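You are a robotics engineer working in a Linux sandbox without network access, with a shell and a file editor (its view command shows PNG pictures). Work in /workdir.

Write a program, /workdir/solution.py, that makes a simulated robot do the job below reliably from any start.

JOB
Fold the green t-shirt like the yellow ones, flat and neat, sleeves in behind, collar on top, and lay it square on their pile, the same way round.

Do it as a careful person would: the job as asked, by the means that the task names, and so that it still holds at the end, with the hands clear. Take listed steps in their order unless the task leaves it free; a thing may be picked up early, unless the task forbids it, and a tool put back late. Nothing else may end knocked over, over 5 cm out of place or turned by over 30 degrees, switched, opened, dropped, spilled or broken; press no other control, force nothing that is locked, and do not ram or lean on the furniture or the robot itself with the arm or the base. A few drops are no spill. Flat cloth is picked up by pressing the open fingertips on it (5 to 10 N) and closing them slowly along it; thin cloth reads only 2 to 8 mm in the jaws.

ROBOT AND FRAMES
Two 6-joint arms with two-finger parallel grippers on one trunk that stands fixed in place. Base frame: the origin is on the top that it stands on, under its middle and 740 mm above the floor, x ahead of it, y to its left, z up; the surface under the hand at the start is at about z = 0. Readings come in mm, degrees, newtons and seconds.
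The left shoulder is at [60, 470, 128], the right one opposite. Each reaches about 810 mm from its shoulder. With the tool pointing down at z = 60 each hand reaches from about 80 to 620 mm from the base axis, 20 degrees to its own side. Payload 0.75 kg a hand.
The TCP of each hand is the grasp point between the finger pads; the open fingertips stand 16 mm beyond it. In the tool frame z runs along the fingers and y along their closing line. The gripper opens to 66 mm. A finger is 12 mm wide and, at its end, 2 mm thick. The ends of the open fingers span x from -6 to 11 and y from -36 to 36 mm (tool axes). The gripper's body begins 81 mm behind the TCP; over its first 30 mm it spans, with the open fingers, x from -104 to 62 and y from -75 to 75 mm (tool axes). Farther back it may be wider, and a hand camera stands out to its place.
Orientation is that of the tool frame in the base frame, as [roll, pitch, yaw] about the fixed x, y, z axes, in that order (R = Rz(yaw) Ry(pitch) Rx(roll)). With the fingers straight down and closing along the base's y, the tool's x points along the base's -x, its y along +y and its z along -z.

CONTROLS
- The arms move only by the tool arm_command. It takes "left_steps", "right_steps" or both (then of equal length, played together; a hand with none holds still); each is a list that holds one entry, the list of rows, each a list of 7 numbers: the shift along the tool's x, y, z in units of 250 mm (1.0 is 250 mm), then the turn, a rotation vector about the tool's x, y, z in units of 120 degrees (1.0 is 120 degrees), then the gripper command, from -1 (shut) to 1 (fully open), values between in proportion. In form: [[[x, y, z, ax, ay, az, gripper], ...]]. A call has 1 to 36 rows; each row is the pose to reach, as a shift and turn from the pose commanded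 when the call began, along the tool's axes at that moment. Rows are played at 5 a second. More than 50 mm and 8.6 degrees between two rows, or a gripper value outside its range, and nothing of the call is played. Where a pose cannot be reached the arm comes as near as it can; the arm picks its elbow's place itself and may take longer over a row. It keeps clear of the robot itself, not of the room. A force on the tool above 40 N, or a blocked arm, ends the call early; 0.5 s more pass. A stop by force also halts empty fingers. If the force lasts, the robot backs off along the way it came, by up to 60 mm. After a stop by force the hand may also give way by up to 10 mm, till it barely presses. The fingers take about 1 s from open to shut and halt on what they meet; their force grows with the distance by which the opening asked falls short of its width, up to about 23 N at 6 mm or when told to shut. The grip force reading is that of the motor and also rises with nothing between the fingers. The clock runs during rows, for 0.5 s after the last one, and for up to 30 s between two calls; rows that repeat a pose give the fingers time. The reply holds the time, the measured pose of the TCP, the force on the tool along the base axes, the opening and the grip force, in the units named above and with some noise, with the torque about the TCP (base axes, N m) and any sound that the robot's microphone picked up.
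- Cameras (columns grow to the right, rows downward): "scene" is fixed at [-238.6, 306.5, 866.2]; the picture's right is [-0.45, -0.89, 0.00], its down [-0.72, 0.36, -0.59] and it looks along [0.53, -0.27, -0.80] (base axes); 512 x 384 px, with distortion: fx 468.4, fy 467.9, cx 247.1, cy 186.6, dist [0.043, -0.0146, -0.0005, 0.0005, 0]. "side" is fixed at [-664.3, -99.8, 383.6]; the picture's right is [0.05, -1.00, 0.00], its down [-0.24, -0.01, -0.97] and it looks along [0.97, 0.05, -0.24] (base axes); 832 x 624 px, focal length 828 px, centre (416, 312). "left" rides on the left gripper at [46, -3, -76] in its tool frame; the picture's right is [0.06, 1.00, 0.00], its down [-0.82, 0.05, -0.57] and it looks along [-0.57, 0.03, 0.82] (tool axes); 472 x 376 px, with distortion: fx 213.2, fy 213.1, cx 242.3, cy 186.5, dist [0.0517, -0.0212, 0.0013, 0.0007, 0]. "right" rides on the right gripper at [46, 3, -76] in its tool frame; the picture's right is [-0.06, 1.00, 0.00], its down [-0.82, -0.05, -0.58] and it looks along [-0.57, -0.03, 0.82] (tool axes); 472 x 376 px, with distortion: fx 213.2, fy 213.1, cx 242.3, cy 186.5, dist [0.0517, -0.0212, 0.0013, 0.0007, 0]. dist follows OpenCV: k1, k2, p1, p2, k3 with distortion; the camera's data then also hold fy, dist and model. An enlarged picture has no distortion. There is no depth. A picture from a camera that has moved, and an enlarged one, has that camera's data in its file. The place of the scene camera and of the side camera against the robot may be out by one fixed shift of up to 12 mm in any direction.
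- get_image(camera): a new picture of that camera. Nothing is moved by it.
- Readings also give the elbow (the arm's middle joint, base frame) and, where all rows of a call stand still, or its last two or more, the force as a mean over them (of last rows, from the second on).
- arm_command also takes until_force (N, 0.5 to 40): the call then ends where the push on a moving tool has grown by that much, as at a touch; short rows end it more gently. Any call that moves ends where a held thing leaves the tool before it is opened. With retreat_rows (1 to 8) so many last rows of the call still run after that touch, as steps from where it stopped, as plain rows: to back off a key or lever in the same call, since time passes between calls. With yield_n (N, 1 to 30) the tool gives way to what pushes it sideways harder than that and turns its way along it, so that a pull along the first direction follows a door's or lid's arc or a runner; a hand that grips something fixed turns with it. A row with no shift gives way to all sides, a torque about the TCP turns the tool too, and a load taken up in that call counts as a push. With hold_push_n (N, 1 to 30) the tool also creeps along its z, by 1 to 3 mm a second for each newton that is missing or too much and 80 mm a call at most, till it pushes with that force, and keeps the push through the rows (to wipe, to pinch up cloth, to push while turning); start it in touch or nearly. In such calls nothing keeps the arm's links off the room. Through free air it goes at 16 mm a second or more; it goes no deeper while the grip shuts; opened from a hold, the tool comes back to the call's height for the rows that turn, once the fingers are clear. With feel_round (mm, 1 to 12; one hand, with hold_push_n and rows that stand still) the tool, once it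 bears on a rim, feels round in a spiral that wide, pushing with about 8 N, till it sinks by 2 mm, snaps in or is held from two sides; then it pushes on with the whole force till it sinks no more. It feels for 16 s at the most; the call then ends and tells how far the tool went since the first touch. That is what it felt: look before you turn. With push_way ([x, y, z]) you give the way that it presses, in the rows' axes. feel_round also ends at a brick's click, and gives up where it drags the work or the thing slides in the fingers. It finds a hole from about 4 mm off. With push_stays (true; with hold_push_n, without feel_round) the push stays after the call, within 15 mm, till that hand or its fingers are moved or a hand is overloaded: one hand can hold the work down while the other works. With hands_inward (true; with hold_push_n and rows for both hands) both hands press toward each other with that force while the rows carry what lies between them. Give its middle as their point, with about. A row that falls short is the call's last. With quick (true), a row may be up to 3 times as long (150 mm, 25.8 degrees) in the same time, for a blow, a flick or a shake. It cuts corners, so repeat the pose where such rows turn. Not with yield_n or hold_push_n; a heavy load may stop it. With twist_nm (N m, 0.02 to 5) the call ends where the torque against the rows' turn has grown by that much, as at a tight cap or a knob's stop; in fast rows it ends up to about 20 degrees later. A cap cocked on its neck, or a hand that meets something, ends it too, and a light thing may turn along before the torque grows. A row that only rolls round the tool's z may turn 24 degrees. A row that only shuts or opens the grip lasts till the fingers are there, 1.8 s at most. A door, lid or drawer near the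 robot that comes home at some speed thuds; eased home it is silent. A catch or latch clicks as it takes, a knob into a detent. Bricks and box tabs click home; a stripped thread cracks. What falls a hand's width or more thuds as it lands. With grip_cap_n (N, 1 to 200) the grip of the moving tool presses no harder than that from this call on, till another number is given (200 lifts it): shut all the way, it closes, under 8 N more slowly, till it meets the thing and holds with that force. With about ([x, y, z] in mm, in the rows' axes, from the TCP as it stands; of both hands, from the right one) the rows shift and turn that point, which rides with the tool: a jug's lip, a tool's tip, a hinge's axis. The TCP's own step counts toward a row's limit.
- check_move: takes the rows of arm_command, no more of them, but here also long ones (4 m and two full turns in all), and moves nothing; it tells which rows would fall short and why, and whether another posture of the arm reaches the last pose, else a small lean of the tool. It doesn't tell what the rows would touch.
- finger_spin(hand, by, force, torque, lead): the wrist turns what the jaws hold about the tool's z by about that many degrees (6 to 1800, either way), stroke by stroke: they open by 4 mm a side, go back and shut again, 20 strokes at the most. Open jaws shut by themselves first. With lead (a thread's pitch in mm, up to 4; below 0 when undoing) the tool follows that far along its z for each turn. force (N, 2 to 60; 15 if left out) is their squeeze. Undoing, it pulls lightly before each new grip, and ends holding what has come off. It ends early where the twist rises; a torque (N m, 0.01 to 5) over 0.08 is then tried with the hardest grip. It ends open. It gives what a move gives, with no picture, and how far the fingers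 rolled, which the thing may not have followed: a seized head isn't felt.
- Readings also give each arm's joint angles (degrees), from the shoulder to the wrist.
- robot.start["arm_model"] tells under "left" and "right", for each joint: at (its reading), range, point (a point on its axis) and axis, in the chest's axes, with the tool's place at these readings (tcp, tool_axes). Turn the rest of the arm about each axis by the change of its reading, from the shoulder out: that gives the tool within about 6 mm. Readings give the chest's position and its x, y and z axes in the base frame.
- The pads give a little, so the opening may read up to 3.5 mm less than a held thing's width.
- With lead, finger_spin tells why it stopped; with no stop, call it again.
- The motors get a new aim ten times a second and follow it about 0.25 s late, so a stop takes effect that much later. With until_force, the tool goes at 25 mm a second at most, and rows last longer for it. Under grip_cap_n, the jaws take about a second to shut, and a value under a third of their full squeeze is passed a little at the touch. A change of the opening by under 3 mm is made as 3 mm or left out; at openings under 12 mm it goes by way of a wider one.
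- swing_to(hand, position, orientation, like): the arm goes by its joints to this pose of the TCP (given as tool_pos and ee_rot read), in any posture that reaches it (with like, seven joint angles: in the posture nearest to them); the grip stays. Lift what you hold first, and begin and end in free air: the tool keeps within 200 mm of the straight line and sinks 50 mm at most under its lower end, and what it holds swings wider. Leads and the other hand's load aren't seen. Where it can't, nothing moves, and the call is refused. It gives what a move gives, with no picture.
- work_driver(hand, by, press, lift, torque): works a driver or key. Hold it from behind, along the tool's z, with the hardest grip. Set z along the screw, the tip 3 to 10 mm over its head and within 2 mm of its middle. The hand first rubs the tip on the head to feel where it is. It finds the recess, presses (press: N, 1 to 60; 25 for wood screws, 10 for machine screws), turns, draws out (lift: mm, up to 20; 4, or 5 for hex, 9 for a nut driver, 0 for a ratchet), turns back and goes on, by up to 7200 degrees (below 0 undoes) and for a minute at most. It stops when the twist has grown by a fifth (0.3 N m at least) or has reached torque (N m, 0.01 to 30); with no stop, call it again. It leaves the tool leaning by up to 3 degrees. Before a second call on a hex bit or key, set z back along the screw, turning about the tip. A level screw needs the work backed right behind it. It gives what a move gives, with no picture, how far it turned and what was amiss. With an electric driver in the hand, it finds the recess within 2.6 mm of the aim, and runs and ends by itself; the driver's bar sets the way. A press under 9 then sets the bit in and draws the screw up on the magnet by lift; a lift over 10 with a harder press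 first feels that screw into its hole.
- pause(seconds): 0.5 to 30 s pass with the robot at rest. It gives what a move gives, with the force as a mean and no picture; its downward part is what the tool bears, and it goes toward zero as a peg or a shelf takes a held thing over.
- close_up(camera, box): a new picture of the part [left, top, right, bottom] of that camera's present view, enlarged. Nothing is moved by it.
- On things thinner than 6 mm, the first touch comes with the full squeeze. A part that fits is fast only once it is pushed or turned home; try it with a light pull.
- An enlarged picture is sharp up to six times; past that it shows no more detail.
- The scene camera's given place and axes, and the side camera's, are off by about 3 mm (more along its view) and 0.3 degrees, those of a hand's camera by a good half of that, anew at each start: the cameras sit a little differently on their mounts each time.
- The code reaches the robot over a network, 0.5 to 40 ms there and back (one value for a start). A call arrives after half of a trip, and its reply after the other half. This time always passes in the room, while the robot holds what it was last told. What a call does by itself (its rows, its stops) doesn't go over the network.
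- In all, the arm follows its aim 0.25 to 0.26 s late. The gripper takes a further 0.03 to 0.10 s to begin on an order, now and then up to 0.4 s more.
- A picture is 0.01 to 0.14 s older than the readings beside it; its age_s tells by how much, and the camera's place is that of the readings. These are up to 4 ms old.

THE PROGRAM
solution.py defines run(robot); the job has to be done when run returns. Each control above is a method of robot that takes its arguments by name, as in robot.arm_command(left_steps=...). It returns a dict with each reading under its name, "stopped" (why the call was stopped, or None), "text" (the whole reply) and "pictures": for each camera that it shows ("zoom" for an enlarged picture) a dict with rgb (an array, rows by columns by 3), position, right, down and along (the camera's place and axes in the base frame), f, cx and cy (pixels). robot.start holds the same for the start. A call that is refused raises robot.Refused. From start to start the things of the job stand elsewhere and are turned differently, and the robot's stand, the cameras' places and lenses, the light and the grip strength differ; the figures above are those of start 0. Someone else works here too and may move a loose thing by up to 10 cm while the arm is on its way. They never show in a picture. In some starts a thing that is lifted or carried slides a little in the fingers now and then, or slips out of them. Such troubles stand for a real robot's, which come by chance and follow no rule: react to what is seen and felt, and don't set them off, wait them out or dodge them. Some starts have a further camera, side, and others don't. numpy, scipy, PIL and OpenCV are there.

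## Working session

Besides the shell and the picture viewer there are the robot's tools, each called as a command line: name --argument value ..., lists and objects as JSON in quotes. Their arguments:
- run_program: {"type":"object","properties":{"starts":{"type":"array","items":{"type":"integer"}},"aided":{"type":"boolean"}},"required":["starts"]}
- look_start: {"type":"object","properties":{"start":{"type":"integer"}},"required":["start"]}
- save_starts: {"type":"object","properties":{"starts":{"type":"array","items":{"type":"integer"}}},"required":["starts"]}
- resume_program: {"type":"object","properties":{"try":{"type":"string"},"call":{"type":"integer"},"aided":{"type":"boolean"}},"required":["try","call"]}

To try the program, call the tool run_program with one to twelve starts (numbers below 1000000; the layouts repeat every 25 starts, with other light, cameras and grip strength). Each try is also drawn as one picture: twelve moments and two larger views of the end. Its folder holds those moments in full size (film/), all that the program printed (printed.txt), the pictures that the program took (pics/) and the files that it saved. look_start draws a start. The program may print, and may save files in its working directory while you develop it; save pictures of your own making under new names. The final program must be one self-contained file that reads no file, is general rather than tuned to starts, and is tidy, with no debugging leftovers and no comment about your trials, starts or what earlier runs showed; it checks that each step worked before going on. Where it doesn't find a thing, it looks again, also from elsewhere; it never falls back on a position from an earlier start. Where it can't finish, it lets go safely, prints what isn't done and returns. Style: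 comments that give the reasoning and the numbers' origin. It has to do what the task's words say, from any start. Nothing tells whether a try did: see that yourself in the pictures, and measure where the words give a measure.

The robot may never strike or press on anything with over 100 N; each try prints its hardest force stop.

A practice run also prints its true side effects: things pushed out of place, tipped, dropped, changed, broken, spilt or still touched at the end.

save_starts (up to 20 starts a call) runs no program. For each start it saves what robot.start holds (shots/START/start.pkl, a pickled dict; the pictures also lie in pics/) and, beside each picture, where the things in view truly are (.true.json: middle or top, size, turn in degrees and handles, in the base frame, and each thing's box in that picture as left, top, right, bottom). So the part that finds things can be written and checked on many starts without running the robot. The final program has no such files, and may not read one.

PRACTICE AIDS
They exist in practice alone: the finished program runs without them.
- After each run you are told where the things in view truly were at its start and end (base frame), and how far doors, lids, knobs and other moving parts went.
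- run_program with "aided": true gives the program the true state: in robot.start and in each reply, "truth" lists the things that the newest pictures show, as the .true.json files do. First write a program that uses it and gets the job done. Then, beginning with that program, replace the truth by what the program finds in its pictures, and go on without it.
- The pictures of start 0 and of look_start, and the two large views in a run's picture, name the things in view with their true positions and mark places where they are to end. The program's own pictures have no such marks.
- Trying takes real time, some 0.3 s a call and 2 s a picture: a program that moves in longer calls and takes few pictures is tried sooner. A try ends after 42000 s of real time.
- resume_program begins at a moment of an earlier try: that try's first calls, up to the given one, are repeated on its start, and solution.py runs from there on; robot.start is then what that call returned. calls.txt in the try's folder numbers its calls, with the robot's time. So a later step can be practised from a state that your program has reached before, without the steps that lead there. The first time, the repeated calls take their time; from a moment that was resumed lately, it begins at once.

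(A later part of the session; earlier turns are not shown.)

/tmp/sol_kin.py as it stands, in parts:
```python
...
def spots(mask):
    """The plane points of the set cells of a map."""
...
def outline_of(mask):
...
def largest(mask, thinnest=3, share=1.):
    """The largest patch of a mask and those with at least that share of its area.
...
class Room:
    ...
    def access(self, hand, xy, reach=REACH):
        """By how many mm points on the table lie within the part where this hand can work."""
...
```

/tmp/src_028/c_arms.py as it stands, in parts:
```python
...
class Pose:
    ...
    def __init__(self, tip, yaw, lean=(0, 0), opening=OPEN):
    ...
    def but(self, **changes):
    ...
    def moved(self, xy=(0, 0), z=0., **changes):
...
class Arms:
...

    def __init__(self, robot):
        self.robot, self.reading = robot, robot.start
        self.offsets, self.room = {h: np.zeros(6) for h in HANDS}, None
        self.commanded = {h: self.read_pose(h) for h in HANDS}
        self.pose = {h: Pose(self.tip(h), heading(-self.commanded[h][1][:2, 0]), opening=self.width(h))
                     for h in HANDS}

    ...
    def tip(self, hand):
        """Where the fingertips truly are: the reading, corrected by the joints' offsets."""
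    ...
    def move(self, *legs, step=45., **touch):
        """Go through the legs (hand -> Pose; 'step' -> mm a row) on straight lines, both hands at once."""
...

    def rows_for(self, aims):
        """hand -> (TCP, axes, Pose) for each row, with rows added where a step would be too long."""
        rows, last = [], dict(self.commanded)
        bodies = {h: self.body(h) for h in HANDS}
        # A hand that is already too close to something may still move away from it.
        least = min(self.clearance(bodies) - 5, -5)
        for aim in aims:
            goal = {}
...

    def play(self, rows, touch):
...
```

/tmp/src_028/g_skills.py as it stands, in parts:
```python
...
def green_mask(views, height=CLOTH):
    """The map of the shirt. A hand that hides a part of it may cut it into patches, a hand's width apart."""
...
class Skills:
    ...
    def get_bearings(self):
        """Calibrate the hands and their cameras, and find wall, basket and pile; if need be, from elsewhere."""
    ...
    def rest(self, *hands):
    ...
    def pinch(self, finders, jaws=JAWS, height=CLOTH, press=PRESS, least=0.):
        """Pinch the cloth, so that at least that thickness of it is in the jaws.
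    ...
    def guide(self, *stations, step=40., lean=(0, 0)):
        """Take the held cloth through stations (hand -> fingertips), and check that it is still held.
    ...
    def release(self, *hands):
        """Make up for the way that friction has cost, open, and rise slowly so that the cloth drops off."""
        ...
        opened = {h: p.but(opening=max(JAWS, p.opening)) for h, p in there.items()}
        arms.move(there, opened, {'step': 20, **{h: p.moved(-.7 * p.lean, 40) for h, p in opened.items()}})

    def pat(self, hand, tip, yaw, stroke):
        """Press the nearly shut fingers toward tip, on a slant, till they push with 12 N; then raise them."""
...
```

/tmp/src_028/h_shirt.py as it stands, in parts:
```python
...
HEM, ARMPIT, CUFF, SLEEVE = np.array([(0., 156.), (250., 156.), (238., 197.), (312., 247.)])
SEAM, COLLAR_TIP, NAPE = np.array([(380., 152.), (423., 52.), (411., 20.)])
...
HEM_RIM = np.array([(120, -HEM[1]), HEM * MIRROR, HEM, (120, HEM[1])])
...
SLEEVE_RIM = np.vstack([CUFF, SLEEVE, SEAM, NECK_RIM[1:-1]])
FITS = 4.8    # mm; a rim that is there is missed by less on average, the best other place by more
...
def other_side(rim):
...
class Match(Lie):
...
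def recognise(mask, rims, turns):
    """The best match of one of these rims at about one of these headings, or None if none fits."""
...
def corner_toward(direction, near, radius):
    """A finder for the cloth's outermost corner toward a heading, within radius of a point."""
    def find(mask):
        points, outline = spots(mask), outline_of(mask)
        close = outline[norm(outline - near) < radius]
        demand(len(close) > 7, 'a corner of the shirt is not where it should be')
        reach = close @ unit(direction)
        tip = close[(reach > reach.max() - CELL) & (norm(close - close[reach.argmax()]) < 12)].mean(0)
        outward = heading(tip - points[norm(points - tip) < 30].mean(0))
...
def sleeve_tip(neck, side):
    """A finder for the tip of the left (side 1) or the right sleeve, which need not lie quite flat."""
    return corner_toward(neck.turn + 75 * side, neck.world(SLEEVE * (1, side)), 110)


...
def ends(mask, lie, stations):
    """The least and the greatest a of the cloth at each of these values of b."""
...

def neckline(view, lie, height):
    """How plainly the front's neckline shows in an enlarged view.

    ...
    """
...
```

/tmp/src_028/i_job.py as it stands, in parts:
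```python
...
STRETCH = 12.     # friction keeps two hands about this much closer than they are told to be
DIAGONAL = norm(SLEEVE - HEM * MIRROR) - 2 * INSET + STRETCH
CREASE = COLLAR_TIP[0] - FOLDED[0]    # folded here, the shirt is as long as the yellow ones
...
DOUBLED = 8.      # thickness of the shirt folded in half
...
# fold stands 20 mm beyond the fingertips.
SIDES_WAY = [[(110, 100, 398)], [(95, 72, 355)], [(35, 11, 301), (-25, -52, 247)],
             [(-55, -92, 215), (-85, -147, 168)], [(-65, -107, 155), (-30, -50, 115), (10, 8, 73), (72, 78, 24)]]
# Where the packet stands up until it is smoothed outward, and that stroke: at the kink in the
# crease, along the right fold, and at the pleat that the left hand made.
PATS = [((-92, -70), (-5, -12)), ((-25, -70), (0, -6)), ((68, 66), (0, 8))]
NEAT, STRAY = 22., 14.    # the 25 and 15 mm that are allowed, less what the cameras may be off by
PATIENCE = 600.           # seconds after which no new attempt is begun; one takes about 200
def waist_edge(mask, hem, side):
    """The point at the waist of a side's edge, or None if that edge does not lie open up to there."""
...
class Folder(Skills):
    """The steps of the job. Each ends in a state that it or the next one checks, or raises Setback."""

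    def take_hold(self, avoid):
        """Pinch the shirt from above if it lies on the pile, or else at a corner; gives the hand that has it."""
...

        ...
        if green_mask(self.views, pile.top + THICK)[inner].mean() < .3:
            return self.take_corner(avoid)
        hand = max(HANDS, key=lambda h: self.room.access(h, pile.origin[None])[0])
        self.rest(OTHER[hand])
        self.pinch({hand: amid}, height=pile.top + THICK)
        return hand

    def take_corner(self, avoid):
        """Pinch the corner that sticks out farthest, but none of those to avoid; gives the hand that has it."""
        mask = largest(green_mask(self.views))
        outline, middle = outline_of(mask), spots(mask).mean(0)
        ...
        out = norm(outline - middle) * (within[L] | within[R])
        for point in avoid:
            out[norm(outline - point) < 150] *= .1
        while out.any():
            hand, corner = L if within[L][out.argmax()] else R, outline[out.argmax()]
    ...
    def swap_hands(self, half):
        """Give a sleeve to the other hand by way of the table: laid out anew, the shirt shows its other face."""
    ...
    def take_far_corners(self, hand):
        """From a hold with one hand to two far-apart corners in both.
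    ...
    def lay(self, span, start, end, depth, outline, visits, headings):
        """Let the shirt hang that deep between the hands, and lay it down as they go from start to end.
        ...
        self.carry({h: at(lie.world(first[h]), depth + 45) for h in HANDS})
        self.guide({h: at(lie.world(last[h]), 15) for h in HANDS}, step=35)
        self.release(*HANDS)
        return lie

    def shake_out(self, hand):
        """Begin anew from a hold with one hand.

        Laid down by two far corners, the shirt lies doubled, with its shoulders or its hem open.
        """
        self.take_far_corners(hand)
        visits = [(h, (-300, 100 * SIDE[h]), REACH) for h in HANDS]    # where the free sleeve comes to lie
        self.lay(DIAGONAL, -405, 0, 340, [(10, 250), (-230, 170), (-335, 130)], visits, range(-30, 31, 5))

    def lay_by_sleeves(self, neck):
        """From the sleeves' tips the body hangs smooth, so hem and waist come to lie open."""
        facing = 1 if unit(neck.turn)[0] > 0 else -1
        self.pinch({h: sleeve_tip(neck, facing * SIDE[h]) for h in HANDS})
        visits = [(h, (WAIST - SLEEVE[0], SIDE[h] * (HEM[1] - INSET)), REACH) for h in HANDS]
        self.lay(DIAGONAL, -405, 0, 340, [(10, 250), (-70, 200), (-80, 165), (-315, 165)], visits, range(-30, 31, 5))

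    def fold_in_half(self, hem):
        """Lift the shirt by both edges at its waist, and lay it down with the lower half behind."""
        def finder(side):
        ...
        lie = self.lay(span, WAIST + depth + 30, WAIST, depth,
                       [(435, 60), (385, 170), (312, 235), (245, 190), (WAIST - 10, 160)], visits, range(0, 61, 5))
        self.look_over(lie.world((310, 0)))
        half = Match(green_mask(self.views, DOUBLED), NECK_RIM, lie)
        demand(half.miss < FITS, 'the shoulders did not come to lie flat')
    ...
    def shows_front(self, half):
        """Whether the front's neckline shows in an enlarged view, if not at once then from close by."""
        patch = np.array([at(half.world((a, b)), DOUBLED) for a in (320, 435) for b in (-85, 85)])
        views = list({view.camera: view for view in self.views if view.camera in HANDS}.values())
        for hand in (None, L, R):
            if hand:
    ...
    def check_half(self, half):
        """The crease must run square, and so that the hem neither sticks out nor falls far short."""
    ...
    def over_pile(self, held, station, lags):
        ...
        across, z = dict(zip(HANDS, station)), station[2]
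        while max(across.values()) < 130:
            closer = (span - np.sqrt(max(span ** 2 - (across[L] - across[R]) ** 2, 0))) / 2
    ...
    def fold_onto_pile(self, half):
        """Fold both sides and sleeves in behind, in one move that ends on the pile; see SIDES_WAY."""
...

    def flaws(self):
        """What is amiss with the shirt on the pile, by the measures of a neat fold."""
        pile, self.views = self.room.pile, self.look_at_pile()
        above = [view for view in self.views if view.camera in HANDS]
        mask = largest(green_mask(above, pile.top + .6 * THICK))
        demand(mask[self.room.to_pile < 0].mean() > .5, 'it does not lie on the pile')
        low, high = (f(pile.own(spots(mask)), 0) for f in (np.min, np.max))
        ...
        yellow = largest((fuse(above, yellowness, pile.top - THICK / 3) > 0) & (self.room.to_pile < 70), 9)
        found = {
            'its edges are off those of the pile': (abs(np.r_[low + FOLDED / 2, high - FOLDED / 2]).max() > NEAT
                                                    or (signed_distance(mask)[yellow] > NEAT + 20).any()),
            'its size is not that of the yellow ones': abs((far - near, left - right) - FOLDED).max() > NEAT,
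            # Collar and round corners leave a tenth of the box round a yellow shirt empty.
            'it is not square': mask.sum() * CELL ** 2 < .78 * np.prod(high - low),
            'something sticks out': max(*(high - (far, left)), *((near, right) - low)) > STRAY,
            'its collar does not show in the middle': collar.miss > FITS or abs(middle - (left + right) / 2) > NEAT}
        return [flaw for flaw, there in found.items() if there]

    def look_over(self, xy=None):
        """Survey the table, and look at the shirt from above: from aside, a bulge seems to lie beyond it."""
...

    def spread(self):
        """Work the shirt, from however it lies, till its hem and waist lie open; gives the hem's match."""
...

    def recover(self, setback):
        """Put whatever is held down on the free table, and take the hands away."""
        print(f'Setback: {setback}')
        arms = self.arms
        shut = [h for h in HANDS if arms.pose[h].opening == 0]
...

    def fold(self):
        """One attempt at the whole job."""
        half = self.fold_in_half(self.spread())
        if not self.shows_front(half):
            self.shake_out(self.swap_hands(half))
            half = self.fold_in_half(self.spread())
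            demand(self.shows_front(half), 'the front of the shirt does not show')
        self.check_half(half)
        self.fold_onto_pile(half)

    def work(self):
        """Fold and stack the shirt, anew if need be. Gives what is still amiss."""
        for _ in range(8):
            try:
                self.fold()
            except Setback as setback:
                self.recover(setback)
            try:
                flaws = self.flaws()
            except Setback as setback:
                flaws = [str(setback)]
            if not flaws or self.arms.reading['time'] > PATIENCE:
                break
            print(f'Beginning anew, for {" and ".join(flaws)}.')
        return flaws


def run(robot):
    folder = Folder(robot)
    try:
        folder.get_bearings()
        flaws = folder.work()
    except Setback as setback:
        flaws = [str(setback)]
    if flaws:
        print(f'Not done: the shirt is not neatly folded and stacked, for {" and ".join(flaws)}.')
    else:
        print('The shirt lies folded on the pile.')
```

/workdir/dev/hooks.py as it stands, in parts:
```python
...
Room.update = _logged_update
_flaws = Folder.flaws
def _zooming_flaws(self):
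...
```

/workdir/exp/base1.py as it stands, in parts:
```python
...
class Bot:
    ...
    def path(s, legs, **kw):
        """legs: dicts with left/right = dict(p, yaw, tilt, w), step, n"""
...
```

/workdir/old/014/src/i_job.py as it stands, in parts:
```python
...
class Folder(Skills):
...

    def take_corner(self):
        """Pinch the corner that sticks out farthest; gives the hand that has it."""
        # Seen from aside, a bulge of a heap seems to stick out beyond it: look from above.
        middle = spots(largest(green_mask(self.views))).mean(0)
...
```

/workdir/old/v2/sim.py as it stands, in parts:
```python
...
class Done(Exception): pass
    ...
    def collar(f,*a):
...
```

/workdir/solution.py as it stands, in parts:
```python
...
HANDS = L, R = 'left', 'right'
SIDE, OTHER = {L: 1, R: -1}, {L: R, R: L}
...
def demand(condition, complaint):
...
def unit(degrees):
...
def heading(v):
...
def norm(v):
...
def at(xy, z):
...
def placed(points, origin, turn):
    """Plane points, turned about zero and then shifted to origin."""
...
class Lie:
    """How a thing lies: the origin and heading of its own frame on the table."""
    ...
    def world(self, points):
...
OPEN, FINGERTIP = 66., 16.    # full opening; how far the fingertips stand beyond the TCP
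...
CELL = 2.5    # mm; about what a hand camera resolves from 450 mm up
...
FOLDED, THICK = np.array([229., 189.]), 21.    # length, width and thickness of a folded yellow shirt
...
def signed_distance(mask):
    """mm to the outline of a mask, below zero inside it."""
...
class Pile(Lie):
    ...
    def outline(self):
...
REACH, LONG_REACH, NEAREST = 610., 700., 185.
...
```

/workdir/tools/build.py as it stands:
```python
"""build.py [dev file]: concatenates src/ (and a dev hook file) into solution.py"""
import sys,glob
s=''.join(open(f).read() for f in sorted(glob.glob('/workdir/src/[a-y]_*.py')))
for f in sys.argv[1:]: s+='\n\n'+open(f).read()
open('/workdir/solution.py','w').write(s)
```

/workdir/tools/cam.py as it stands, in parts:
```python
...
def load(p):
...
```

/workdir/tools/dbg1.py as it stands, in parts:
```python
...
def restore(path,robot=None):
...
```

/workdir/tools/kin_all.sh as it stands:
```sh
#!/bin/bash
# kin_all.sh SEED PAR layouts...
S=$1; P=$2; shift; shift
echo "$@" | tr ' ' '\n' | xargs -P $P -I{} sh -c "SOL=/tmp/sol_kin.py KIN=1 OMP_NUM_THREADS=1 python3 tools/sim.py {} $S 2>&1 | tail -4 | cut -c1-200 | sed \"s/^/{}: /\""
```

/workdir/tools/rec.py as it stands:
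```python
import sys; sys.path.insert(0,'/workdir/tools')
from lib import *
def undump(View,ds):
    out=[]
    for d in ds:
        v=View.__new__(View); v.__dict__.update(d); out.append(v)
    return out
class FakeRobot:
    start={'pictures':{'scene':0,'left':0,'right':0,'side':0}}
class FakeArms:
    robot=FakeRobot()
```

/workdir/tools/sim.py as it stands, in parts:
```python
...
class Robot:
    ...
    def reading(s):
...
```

```bash
cd /workdir; cat > /tmp/edit29.py <<'EOF'
import re
def sub(path, old, new):
    s = open(path).read(); assert s.count(old) == 1, (path, old, s.count(old)); open(path, 'w').write(s.replace(old, new))
A, G, H, J = ('src/' + n for n in ('c_arms.py', 'g_skills.py', 'h_shirt.py', 'i_job.py'))

# 1 release always opens
sub(A, '''    def rows_for(self, aims):''', '''    def open_in_place(self, hands):
        self.play([{h: (*self.commanded[h], self.pose[h].but(opening=OPEN)) for h in hands}], {})

    def rows_for(self, aims):''')
sub(G, '''        arms.move(there, opened, {'step': 20, **{h: p.moved(-.7 * p.lean, 40) for h, p in opened.items()}})
''', '''        for back in (.7, 0):    # along the fingers or, if that way is not free, straight up
            with contextlib.suppress(Blocked):
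                risen = {h: p.moved(-back * p.lean, 40) for h, p in opened.items()}
                return arms.move(there, opened, {'step': 20, **risen})
        arms.open_in_place(hands)
''')

# 5 sleeve pinch, 4 hollow
sub(H, '''    return corner_toward(neck.turn + 75 * side, neck.world(SLEEVE * (1, side)), 110)
''', '''    def find(mask):
        point, outward = corner_toward(neck.turn + 75 * side, neck.world(SLEEVE * (1, side)), 110)(mask)
        # The nearer to the shoulders the hands hold, the less of the shirt flops over toward its waist.
        return point + 5 * unit(neck.turn), outward
    return find
''')
sub(H, '''def neckline(view, lie, height):''', '''def hollow(mask, lie):
    """How deep the nape lies between the collar's tips: about 12 mm, but nothing if a fold lies there instead."""
    across = np.arange(-64., 65, 4)
    far = ends(mask, Lie(lie.world(NAPE * (1, 0)), lie.turn), across)[1]
    return min(far[across * side > 32].max() for side in (-1, 1)) - np.median(far[abs(across) < NAPE[1]])


def neckline(view, lie, height):''')

# 3 way over the pile
sub(J, '''SIDES_WAY = [[(110, 100, 398)], [(95, 72, 355)], [(35, 11, 301), (-25, -52, 247)],
             [(-55, -92, 215), (-85, -147, 168)], [(-65, -107, 155), (-30, -50, 115), (10, 8, 73), (72, 78, 24)]]
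# Where the packet stands up until it is smoothed outward, and that stroke: at the kink in the
# crease, along the right fold, and at the pleat that the left hand made.
PATS = [((-92, -70), (-5, -12)), ((-25, -70), (0, -6)), ((68, 66), (0, 8))]
''', '''SIDES_WAY = [[(117, 107, 398)], [(102, 79, 355)], [(42, 18, 301), (-18, -45, 247)],
             [(-48, -85, 215), (-78, -140, 168)], [(-58, -100, 155), (-23, -43, 115), (17, 15, 73), (79, 85, 24)]]
# Where the packet stands up until it is smoothed outward, and that stroke: at the kink in the
# crease, along the right fold, over the right sleeve, and at the pleat that the left hand made.
PATS = [((-92, -63), (-5, -12)), ((-25, -63), (0, -6)), ((40, -45), (0, 0)), ((68, 73), (0, 8))]
''')
sub(J, "while max(across.values()) < 130:", "while max(across.values()) < 137:")
sub(J, '''        self.release(*HANDS)
        self.rest(L)
        for spot, stroke in PATS:
            with contextlib.suppress(Blocked):
                self.pat(R, at(pile.world(spot), pile.top + 2), pile.turn, placed(stroke, 0, pile.turn))
''', '''        self.release(*HANDS)

    def smooth(self):
        """Pat the packet flat where a hand gets to it."""
        pile = self.room.pile
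        for spot, stroke in PATS:
            with contextlib.suppress(Setback):
                self.rest(L)
                self.pat(R, at(pile.world(spot), pile.top + 2), pile.turn, placed(stroke, 0, pile.turn))
''')

# 2 slack
sub(J, '''        self.guide({h: at(lie.world(last[h]), 15) for h in HANDS}, step=35)
        self.release(*HANDS)
        return lie

    def shake_out(self, hand):
        """Begin anew from a hold with one hand.

        Laid down by two far corners, the shirt lies doubled, with its shoulders or its hem open.
        """
        self.take_far_corners(hand)
        visits = [(h, (-300, 100 * SIDE[h]), REACH) for h in HANDS]    # where the free sleeve comes to lie
        self.lay(DIAGONAL, -405, 0, 340, [(10, 250), (-230, 170), (-335, 130)], visits, range(-30, 31, 5))
''', '''        self.guide({h: at(lie.world(last[h]), 15) for h in HANDS}, step=35)
        return lie

    def lay_by_corners(self, outline, visits):
        """Lay the shirt down by two far-apart corners and let go; gives the points where they lie."""
        lie = self.lay(DIAGONAL, -405, 0, 340, outline, visits, range(-30, 31, 5))
        # Cloth that is let go taut snaps back and rumples, so the hands give way first.
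        span = norm(self.arms.tip(L) - self.arms.tip(R)) - 2 * SLACK
        corners = {h: lie.world((0, SIDE[h] * span / 2)) for h in HANDS}
        self.guide({h: at(corners[h], 15) for h in HANDS})
        self.release(*HANDS)
        return list(corners.values())

    def shake_out(self, hand):
        """Begin anew from a hold with one hand.

        Laid down by two far corners, the shirt lies doubled, with its shoulders or its hem open.
        """
        self.take_far_corners(hand)
        visits = [(h, (-300, 100 * SIDE[h]), REACH) for h in HANDS]    # where the free sleeve comes to lie
        self.tried = self.lay_by_corners([(10, 250), (-230, 170), (-335, 130)], visits)
''')
sub(J, '''        self.lay(DIAGONAL, -405, 0, 340, [(10, 250), (-70, 200), (-80, 165), (-315, 165)], visits, range(-30, 31, 5))
''', '''        self.lay_by_corners([(10, 250), (-70, 200), (-80, 165), (-315, 165)], visits)
''')
sub(J, '''visits, range(0, 61, 5))
        self.look_over''', '''visits, range(0, 61, 5))
        self.release(*HANDS)
        self.look_over''')
sub(J, '''DIAGONAL = norm''', '''SLACK = 14.       # each hand's way inward that takes the stretch out of the cloth, friction included
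DIAGONAL = norm''')

# 7 views
sub(J, '''        views = list({view.camera: view for view in self.views if view.camera in HANDS}.values())
''', '''        views = self.views[-1:]
''')

# 6 retry
sub(J, '''    def take_hold(self, avoid):''', '''    def __init__(self, robot):
        super().__init__(robot)
        self.tried = []    # corners of the shirt as it now lies, by which it was taken to no avail

    def take_hold(self):''')
sub(J, "return self.take_corner(avoid)", "return self.take_corner()")
sub(J, '''    def take_corner(self, avoid):
        """Pinch the corner that sticks out farthest, but none of those to avoid; gives the hand that has it."""
''', '''    def take_corner(self):
        """Pinch the untried corner that sticks out farthest; gives the hand that has it."""
''')
sub(J, '''        for point in avoid:
            out[norm(outline - point) < 150] *= .1
''', '''        corners = cv2.approxPolyDP(cv2.convexHull(np.float32(outline)), 12, True)[:, 0]
        out[norm(outline[:, None] - corners).min(1) > 25] *= .5
        for point in self.tried:
            out[norm(outline - point) < 60] *= .1
''')
sub(J, '''                self.rest(OTHER[hand])
                self.pinch({hand: corner_toward(heading(corner - middle), corner, 35)})
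''', '''                self.tried.append(corner)
                self.rest(OTHER[hand])
                self.pinch({hand: corner_toward(heading(corner - middle), corner, 35)})
''')
s = open(J).read()
i, j = s.index('    def spread(self):'), s.index('    def recover(self, setback):')
s = s[:i] + '''    def open_hem(self):
        """Look the shirt over; gives the hem's match if hem and waist lie open, or else None."""
        self.look_over()
        mask = green_mask(self.views)
        hem = recognise(mask, [HEM_RIM], range(-55, 56, 5))
        return hem if hem and all(waist_edge(mask, hem, side) is not None for side in (-1, 1)) else None

    def spread(self, hand):
        """From a hold with one hand, work the shirt till its hem and waist lie open; gives the hem's match."""
        self.shake_out(hand)
        hem = self.open_hem()
        if not hem:
            neck = recognise(green_mask(self.views), [SLEEVE_RIM, other_side(SLEEVE_RIM)], range(0, 360, 5))
            demand(neck, 'neither the hem nor the shoulders came to lie open')
            self.lay_by_sleeves(neck)
        self.tried = []
        hem = hem or self.open_hem()
        demand(hem, 'the hem did not come to lie open')
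        return hem

''' + s[j:]
i = s.index('    def fold(self):')
s = s[:i] + '''    def fold(self):
        """One attempt at the whole job, from however the shirt lies."""
        half = self.fold_in_half(self.open_hem() or self.spread(self.take_hold()))
        if not self.shows_front(half):
            demand(hollow(green_mask(self.views, DOUBLED), half) > 3, 'the collar did not come to lie open')
            half = self.fold_in_half(self.spread(self.swap_hands(half)))
            demand(self.shows_front(half), 'the front of the shirt does not show')
        self.check_half(half)
        self.fold_onto_pile(half)
        self.smooth()
        self.check_packet()

    def work(self):
        """Fold and stack the shirt, anew if need be. Gives what is still amiss, or None."""
        for _ in range(12):
            try:
                return self.fold()
            except Setback as setback:
                amiss = str(setback)
            print(f'Setback: {amiss}.')
            self.recover()
            if self.arms.reading['time'] > PATIENCE:
                break
        return amiss


def run(robot):
    folder = Folder(robot)
    try:
        folder.get_bearings()
        amiss = folder.work()
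    except Setback as setback:
        amiss = str(setback)
    if amiss:
        print(f'Not done: the shirt is not neatly folded and stacked, for {amiss}.')
    else:
        print('The shirt lies folded on the pile.')
'''
open(J, 'w').write(s)
sub(J, '''    def recover(self, setback):
        """Put whatever is held down on the free table, and take the hands away."""
        print(f'Setback: {setback}')
''', '''    def recover(self):
        """Put whatever is held down on the free table, and take the hands away."""
''')
sub(J, '''    def flaws(self):
        """What is amiss with the shirt on the pile, by the measures of a neat fold."""
''', '''    def check_packet(self):
        """Hold the shirt on the pile against the measures of a neat fold."""
''')
sub(J, "'it does not lie on the pile'", "'the shirt does not lie on the pile'")
sub(J, '''        found = {
            'its edges are off those of the pile': (abs(np.r_[low + FOLDED / 2, high - FOLDED / 2]).max() > NEAT
                                                    or (signed_distance(mask)[yellow] > NEAT + 20).any()),
            'its size is not that of the yellow ones': abs((far - near, left - right) - FOLDED).max() > NEAT,
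            # Collar and round corners leave a tenth of the box round a yellow shirt empty.
            'it is not square': mask.sum() * CELL ** 2 < .78 * np.prod(high - low),
            'something sticks out': max(*(high - (far, left)), *((near, right) - low)) > STRAY,
            'its collar does not show in the middle': collar.miss > FITS or abs(middle - (left + right) / 2) > NEAT}
        return [flaw for flaw, there in found.items() if there]
''', '''        demand(abs(np.r_[low + FOLDED / 2, high - FOLDED / 2]).max() <= NEAT
               and (signed_distance(mask)[yellow] <= NEAT + 20).all(), "the packet's edges are off those of the pile")
        demand(abs((far - near, left - right) - FOLDED).max() <= NEAT, "the packet is not of the yellow shirts' size")
        # Collar and round corners leave a tenth of the box round a yellow shirt empty.
        demand(mask.sum() * CELL ** 2 >= .78 * np.prod(high - low), 'the packet is not square')
        demand(max(*(high - (far, left)), *((near, right) - low)) <= STRAY, 'something sticks out of the packet')
        demand(collar.miss <= FITS and abs(middle - (left + right) / 2) <= NEAT, 'the collar is not in the middle')
''')
EOF
python3 /tmp/edit29.py && sed -i "s/'flaws'/'check_packet'/g; s/Folder\.flaws/Folder.check_packet/g" dev/hooks.py && python3 tools/build.py && python3 -m pyflakes solution.py; awk 'length>120' solution.py; cat tools/off5.py tools/top.py
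```

```text
"""flaws on dumps"""
import sys; sys.path.insert(0,'/workdir/tools')
from top import *
np.set_printoptions(precision=0,suppress=True,linewidth=200)
ims=[]
for pat in sys.argv[1:]:
  for f in sorted(glob.glob(pat)):
    d=pickle.load(open(f,'rb')); vs=undump(View,d['views']); tp=d['pile']
    F=Folder.__new__(Folder); F.room=Room.__new__(Room); p=F.room.pile=Pile.__new__(Pile); p.origin,p.turn,p.top=np.array(tp['centre'][:2]),wrap(tp['yaw']+90),42.; F.room.to_pile=signed_distance(filled(p.outline()))
    if 'est' in d: vars(p).update(d['est'])
    F.look_at_pile=lambda:vs; L_={}
    def tr(fr,ev,arg):
        if fr.f_code.co_name=='flaws':
            if ev=='return': L_.update(fr.f_locals)
            return tr
    sys.settrace(tr); out=F.flaws(); sys.settrace(None)
    print(f.split('runs/')[-1],'top',d['truth']['top_z'],out); 
    print('    box',L_['low'],L_['high'],'near/far %.0f %.0f right/left %.0f %.0f middle %.0f'%tuple(L_[k] for k in('near','far','right','left','middle')),'fill %.2f'%(L_['mask'].sum()*CELL**2/np.prod(L_['high']-L_['low'])),'collar',round(L_['collar'].miss,1),round(wrap(L_['collar'].turn-p.turn)),'yellow',signed_distance(L_['mask'])[L_['yellow']].max() if L_['yellow'].any() else None)
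    ax=np.arange(168,-168,-.7); g=plane(ax,ax,60); g[...,:2]=p.world(g[...,:2]); m=lookup(np.float32(L_['mask']),g[...,:2])>.5
    v=min((v for v in vs if v.camera in HANDS),key=lambda v:norm(v.pos[:2]-p.origin)); im=np.uint8(np.clip(v.sample(g)[0][...,::-1]*1.3,0,255)).copy(); im[m&~ndimage.binary_erosion(m)]=(255,0,0)
    cv2.rectangle(im,(int((168-94.5)/.7),int((168-114.5)/.7)),(int((168+94.5)/.7),int((168+114.5)/.7)),(0,0,255),1); cv2.putText(im,f.split('runs/')[-1][:17],(5,22),0,.7,(255,255,255),2); ims.append(im)
cv2.imwrite('view/sheet.jpg',montage(ims,4,(480,480)))
"""top.py out cols files...: fused top views of dumps, with the true corners."""
import sys; sys.path.insert(0,'/workdir/tools')
from rec import *
import os
load_src(globals())
from montage import montage
def ortho(views,xs,ys,z=4,power=3):
    grid=plane(xs,ys,z); tot=0; W=1e-30
    for v in views:
        rgb,seen=v.sample(grid); b=rgb.max(-1); robot=(b<30)|((b<110)&(saturation(rgb)<.3))|(rgb[...,2]>rgb[...,1]); seen&=~(robot&(greenness(rgb)<.5))
        ray=grid-np.float32(v.pos); f2=(ray*ray).sum(-1); w=seen*np.float64(v.focal[0]**2*ray[...,2]**4/f2**3)**power; tot=tot+w[...,None]*rgb; W=W+w
    return np.uint8(np.clip(tot/W[...,None]*1.25,0,255))
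def draw(f,res=1.3,box=eval(os.environ.get("BOX","(20,700,-400,420)"))):
    d=pickle.load(open(f,'rb')); views=[v for v in undump(View,d["views"]) if not os.environ.get("NOSCENE") or v.camera!="scene"]; xs,ys=np.arange(box[1],box[0],-res),np.arange(box[3],box[2],-res)
    im=ortho(views,xs,ys)[...,::-1].copy(); px=lambda p:tuple(np.int32([(box[3]-p[1])/res,(box[1]-p[0])/res]).tolist())
    t=d['truth']
    if t:
        for i,c in enumerate(t['own_corners']+[t['neck']]): cv2.circle(im,px(c),3,(0,0,255),-1); cv2.putText(im,'0123n'[i],px(np.add(c[:2],(0,-6))),0,.6,(255,255,255),2)
    cv2.putText(im,f.split('start')[-1][:-4],(5,22),0,.7,(255,255,255),2); return im
if __name__=='__main__':
    ims=[draw(f) for f in sys.argv[3:]]; c=int(sys.argv[2]); w=min(1900//c,900); cv2.imwrite(sys.argv[1],montage(ims,c,(w,w*ims[0].shape[0]//ims[0].shape[1])))
python3.13: No module named pyflakes
```

```bash
cd /workdir; cat > tools/off7.py <<'EOF'
"""corner choice old/new on look_over dumps; hollow on half dumps"""
import sys; sys.path.insert(0,'/workdir/tools')
from dbg1 import *
from top import ortho
from montage import montage
import re
ims=[]
def choice(F,new):
    mask = largest(green_mask(F.views)); outline, middle = outline_of(mask), spots(mask).mean(0)
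    within = {h: F.room.access(h, outline) > -15 for h in HANDS}
    out = norm(outline - middle) * (within[L] | within[R])
    if new:
        corners = cv2.approxPolyDP(cv2.convexHull(np.float32(outline)), 12, True)[:, 0]
        out[norm(outline[:, None] - corners).min(1) > 25] *= .5
        for p in F.tried: out[norm(outline-p)<60]*=.1
    return outline[out.argmax()]
for run in sorted(glob.glob('runs/028_start*')):
    F,s=restore(sorted(glob.glob(run+'/state*'))[0]); F.tried=[]
    d=pickle.load(open(sorted(glob.glob(run+'/d*look_over.pkl'))[0],'rb')); F.views=undump(View,d['views'])
    a,b=choice(F,0),choice(F,1); line=f'{run[-3:]} first old {a} new {b} true {np.round(np.array(d["truth"]["own_corners"])[:,:2]).astype(int).tolist()}'
    for f in sorted(glob.glob(run+'/d*fold_in_half.pkl')):
        d=pickle.load(open(f,'rb'))
        if d['out']: line+=f' hollow {hollow(green_mask(undump(View,d["views"]),DOUBLED),Lie(*d["out"][1:3])):.0f}'
    print(line)
F,s=restore('runs/028_start803/state224_lay_by_sleeves.pkl')
for f in ('d028','d034','d044','d057','d070'):
    d=pickle.load(open(f'runs/028_start803/{f}_look_over.pkl','rb')); F.views=undump(View,d['views'])
    F.tried=[np.array(p['tip'][:2]) for p in s['pose'].values()] if 0 else []
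    if f>='d044': F.tried=[np.array([510,290.]),np.array([510,-200.])]
    print(f,choice(F,0),choice(F,1),np.round(np.array(d["truth"]["own_corners"])[:,:2]).astype(int).tolist())
EOF
python3 tools/off7.py; grep -n "> guide" runs/028_start803/log.txt | sed -n '20,26p' | cut -c1-200; python3 tools/top.py view/sheet.jpg 3 runs/028_start803/d0{28,34,44,57,70}_look_over.pkl
```

```text
801 first old [75. 80.] new [75. 80.] true [[216, 95], [185, 149], [252, 180], [78, 97]] hollow 11
802 first old [ 90. -25.] new [ 90. -25.] true [[226, -20], [196, 34], [264, 63], [88, -16]] hollow 10
803 first old [-98. 148.] new [-98. 148.] true [[33, 173], [-5, 222], [58, 262], [-105, 157]]
805 first old [ 48. 122.] new [ 48. 122.] true [[184, 112], [160, 169], [230, 191], [47, 132]] hollow 4
806 first old [ 30. 122.] new [ 30. 122.] true [[167, 133], [135, 186], [202, 218], [28, 133]] hollow 11
807 first old [-25. 152.] new [-25. 152.] true [[110, 140], [89, 198], [160, 217], [-26, 166]] hollow 0 hollow 16
808 first old [ 18. 125.] new [ 18. 125.] true [[150, 84], [143, 146], [217, 147], [24, 141]] hollow 8
812 first old [ 80. 110.] new [ 80. 110.] true [[223, 132], [189, 183], [253, 219], [85, 124]] hollow 11
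816 first old [ 80. -40.] new [ 80. -40.] true [[218, -50], [195, 7], [266, 28], [81, -28]] hollow 10
819 first old [ 92. 178.] new [ 92. 178.] true [[239, 187], [209, 241], [277, 271], [101, 191]] hollow 10
823 first old [ 5. 85.] new [ 5. 85.] true [[145, 88], [119, 144], [188, 169], [8, 100]] hollow 12
824 first old [ 92. 122.] new [ 92. 122.] true [[224, 100], [208, 160], [280, 173], [91, 136]] hollow 8
d028 [ 435. -165.] [ 435. -165.] [[233, 90], [414, -70], [409, -116], [171, 125]]
d034 [350. 160.] [350. 160.] [[347, 163], [218, -133], [470, -218], [587, -13]]
d044 [520. 285.] [ 448. -218.] [[509, 287], [286, 87], [422, -225], [258, 87]]
d057 [525. 298.] [ 450. -200.] [[517, 300], [300, 105], [431, -209], [263, 103]]
d070 [488. 318.] [ 540. -145.] [[512, 285], [299, 134], [443, -168], [251, 126]]
367:            > guide ({left:[ 82. 231. 260.]}) t=370 real=6510
384:            > guide ({left:[ 28. 305. 304.],right:[302. -79. 157.]},{left:[ 42. 315. 354.],right:[ 255. -128.  297.]},{left:[ 75. 308. 379.],right:[ 176. -175.  367.]},{left:[105. 289. 385.],right
388:          > guide ({left:[510. 289.  15.],right:[ 510. -204.   15.]}) t=392 real=6864
```

View /workdir/view/sheet.jpg

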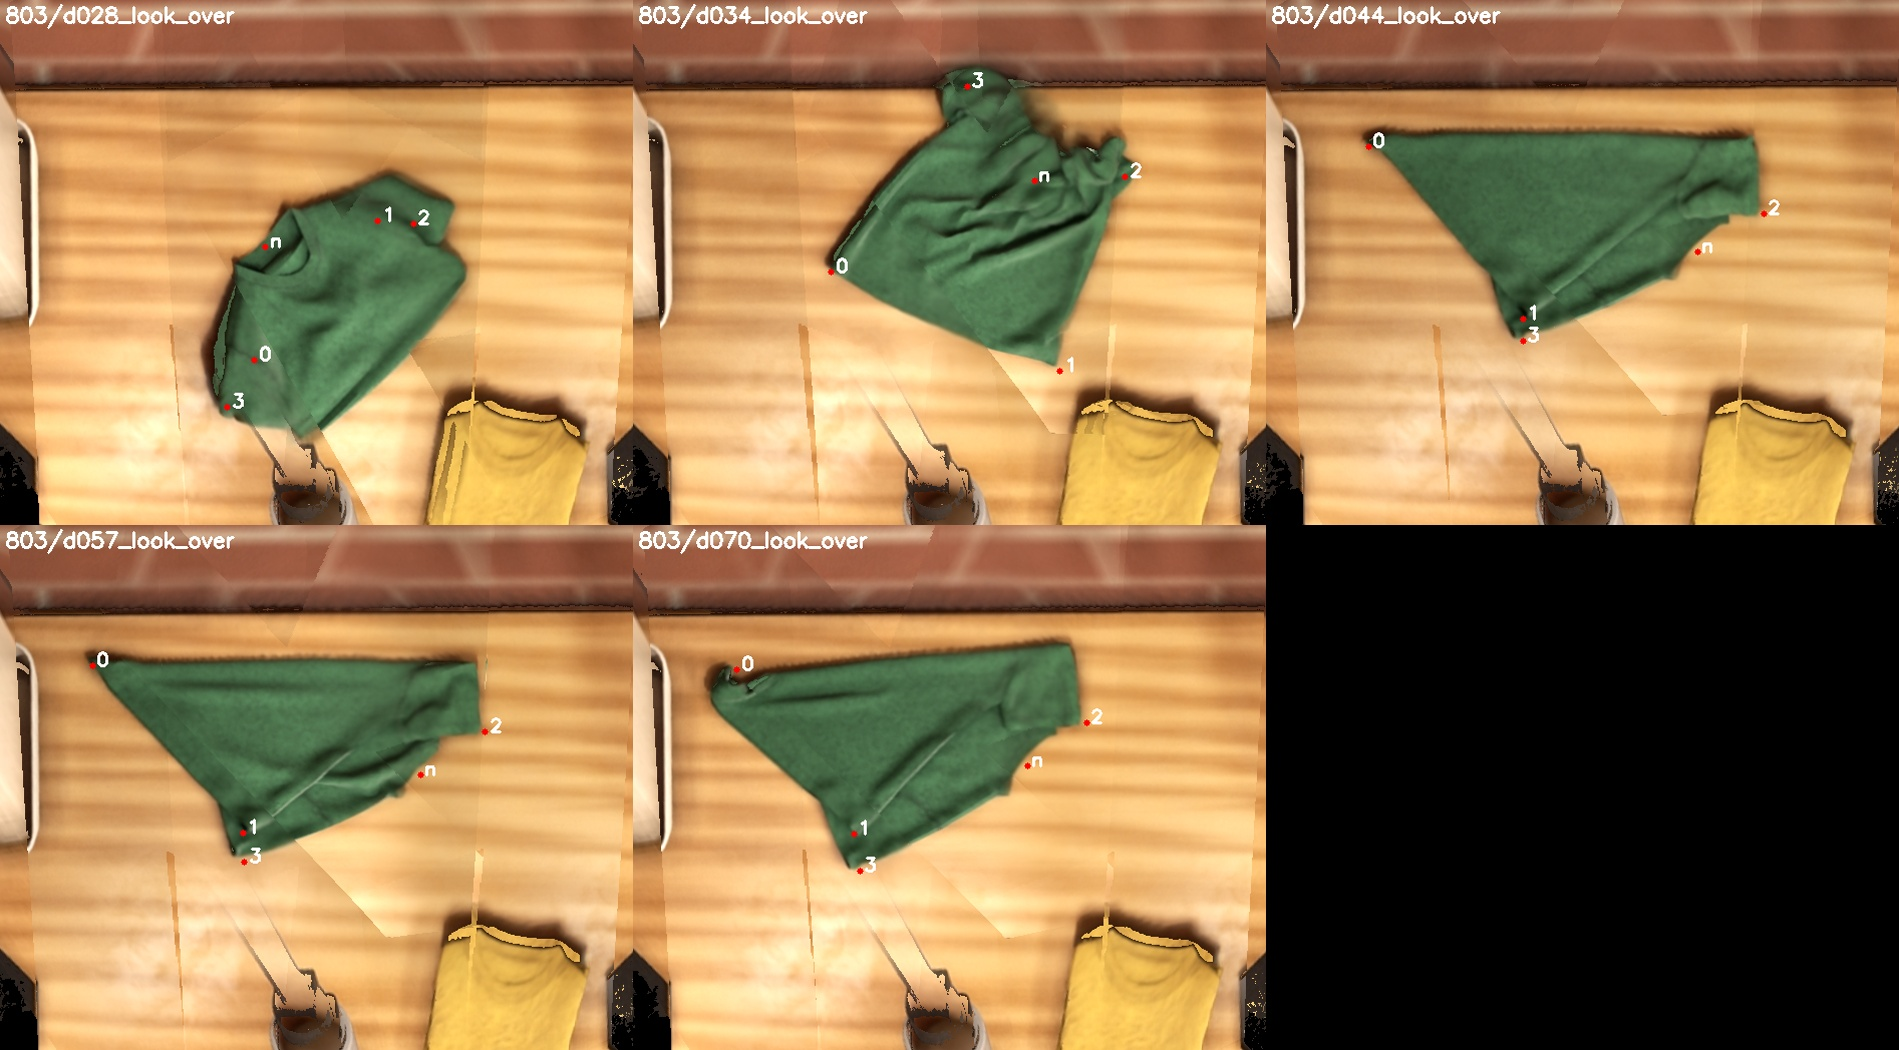

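```bash
cd /workdir; python3 tools/build.py dev/hooks.py; cp solution.py /tmp/sol_kin.py; python3 tools/build.py; time timeout 570 bash tools/kin_all.sh 2 2 0 2 3 5 7 10 11 13 16 18 20 23 24 4
```

```text
2: The shirt lies folded on the pile.
2: 2 2 robot s 188 real 51 extent on pile [-114.  -93.] [113.  93.] neck [101.  20.] hems [[74.0, 32.0], [74.0, -32.0]]
0: The shirt lies folded on the pile.
0: 0 2 robot s 187 real 53 extent on pile [-114.  -93.] [113.  93.] neck [101.  20.] hems [[74.0, 32.0], [74.0, -32.0]]
3: The shirt lies folded on the pile.
3: 3 2 robot s 199 real 49 extent on pile [-114.  -93.] [113.  93.] neck [101.  20.] hems [[74.0, 32.0], [74.0, -32.0]]
5: The shirt lies folded on the pile.
5: 5 2 robot s 185 real 52 extent on pile [-114.  -93.] [113.  93.] neck [101.  20.] hems [[74.0, 32.0], [74.0, -32.0]]
7: The shirt lies folded on the pile.
7: 7 2 robot s 198 real 46 extent on pile [-114.  -93.] [113.  93.] neck [101.  20.] hems [[74.0, 32.0], [74.0, -32.0]]
10: The shirt lies folded on the pile.
10: 10 2 robot s 181 real 44 extent on pile [-114.  -93.] [113.  93.] neck [101.  20.] hems [[74.0, 32.0], [74.0, -32.0]]
11: The shirt lies folded on the pile.
11: 11 2 robot s 184 real 48 extent on pile [-114.  -93.] [113.  93.] neck [101.  20.] hems [[74.0, 32.0], [74.0, -32.0]]
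13: The shirt lies folded on the pile.
13: 13 2 robot s 183 real 49 extent on pile [-114.  -93.] [113.  93.] neck [101.  20.] hems [[74.0, 32.0], [74.0, -32.0]]
16: The shirt lies folded on the pile.
16: 16 2 robot s 203 real 46 extent on pile [-114.  -93.] [113.  93.] neck [101.  20.] hems [[74.0, 32.0], [74.0, -32.0]]
18: The shirt lies folded on the pile.
18: 18 2 robot s 179 real 47 extent on pile [-114.  -93.] [113.  93.] neck [101.  20.] hems [[74.0, 32.0], [74.0, -32.0]]
20: The shirt lies folded on the pile.
20: 20 2 robot s 185 real 49 extent on pile [-114.  -93.] [113.  93.] neck [101.  20.] hems [[74.0, 32.0], [74.0, -32.0]]
23: The shirt lies folded on the pile.
23: 23 2 robot s 200 real 54 extent on pile [-114.  -93.] [113.  93.] neck [101.  20.] hems [[74.0, 32.0], [74.0, -32.0]]
24: The shirt lies folded on the pile.
24: 24 2 robot s 184 real 57 extent on pile [-114.  -93.] [113.  93.] neck [101.  20.] hems [[74.0, 32.0], [74.0, -32.0]]
4: The shirt lies folded on the pile.
4: 4 2 robot s 186 real 54 extent on pile [-114.  -93.] [113.  93.] neck [101.  20.] hems [[74.0, 32.0], [74.0, -32.0]]
real	6m8.495s
user	11m18.848s
sys	0m16.294s
```

```bash
cd /workdir; head -c 1500 runs/028_start801/calls.txt; echo; ls runs/028_start801/pics | head; ls runs/028_start801/pics | wc -l; cat runs/028_start801/pics/$(ls runs/028_start801/pics | grep json | grep -v true | sed -n 5p); ls runs/028_start801/film; (BACK=1 PAT=400 bash tools/kin_all.sh 3 2 1 17)
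```

```text
1 2.4 s arm_command
2 2.4 s get_image
3 2.4 s get_image
4 4.4 s arm_command
5 4.4 s get_image
6 4.4 s get_image
7 7.3 s arm_command
8 7.3 s get_image
9 7.3 s get_image
10 10.3 s arm_command
11 10.3 s get_image
12 10.3 s get_image
13 13.2 s arm_command
14 13.3 s get_image
15 13.3 s get_image
16 15.4 s arm_command
17 15.4 s get_image
18 15.4 s get_image
19 17.8 s arm_command
20 17.8 s get_image
21 17.8 s get_image
22 19.3 s arm_command
23 19.3 s get_image
24 19.4 s get_image
25 19.4 s get_image
26 46.4 s arm_command
27 46.4 s get_image
28 46.4 s get_image
29 46.5 s get_image
30 48.0 s arm_command
31 48.0 s get_image
32 48.0 s get_image
33 51.1 s arm_command
34 53.2 s arm_command
35 53.2 s get_image
36 59.0 s arm_command
37 59.0 s get_image
38 60.9 s arm_command
39 62.1 s arm_command
40 65.0 s arm_command
41 65.0 s get_image
42 65.0 s get_image
43 69.3 s arm_command
44 69.3 s get_image
45 69.3 s get_image
46 73.6 s arm_command
47 73.6 s get_image
48 73.7 s get_image
49 73.7 s get_image
50 73.7 s get_image
51 75.2 s arm_command
52 75.2 s get_image
53 77.4 s arm_command
54 77.4 s get_image
55 80.8 s arm_command
56 80.8 s get_image
57 82.6 s arm_command
58 83.8 s arm_command
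59 86.5 s arm_command
60 86.5 s get_image
61 86.5 s get_image
62 91.0 s arm_command
63 91.0 s get_image
64 91.0 s get_image
65 95.2 s arm_command
66 95.2 s get_image
67 95.2 s get_image
68 97.2 s arm_command
69 97.2 s get_image
70 97.2 s get_image
71 100.6 s arm_command
72 100.6 s get_image
73 100.6 s get_image
000_left.json
000_left.png
000_right.json
000_right.png
000_scene.json
000_scene.png
000_side.json
000_side.png
002_left.json
002_left.png
244
{"position": [342.9, 204.6, 279.5], "right": [0.6612, 0.7502, 0.0013], "down": [0.6163, -0.5441, 0.5693], "along": [0.4278, -0.3755, -0.8221], "f": 213.2, "cx": 242.3, "cy": 186.5, "fy": 213.1, "dist": [0.0517, -0.0212, 0.0013, 0.0007, 0], "model": "radial", "age_s": 0.041}00_0s.png
01_46s.png
02_65s.png
03_87s.png
04_119s.png
05_134s.png
06_168s.png
07_177s.png
08_213s.png
09_237s.png
10_255s.png
11_256s.png
17: The shirt lies folded on the pile.
17: 17 3 robot s 305 real 68 extent on pile [-114.  -93.] [113.  93.] neck [101.  20.] hems [[74.0, 32.0], [74.0, -32.0]]
1: The shirt lies folded on the pile.
1: 1 3 robot s 308 real 69 extent on pile [-114.  -93.] [113.  93.] neck [101.  20.] hems [[74.0, 32.0], [74.0, -32.0]]
```

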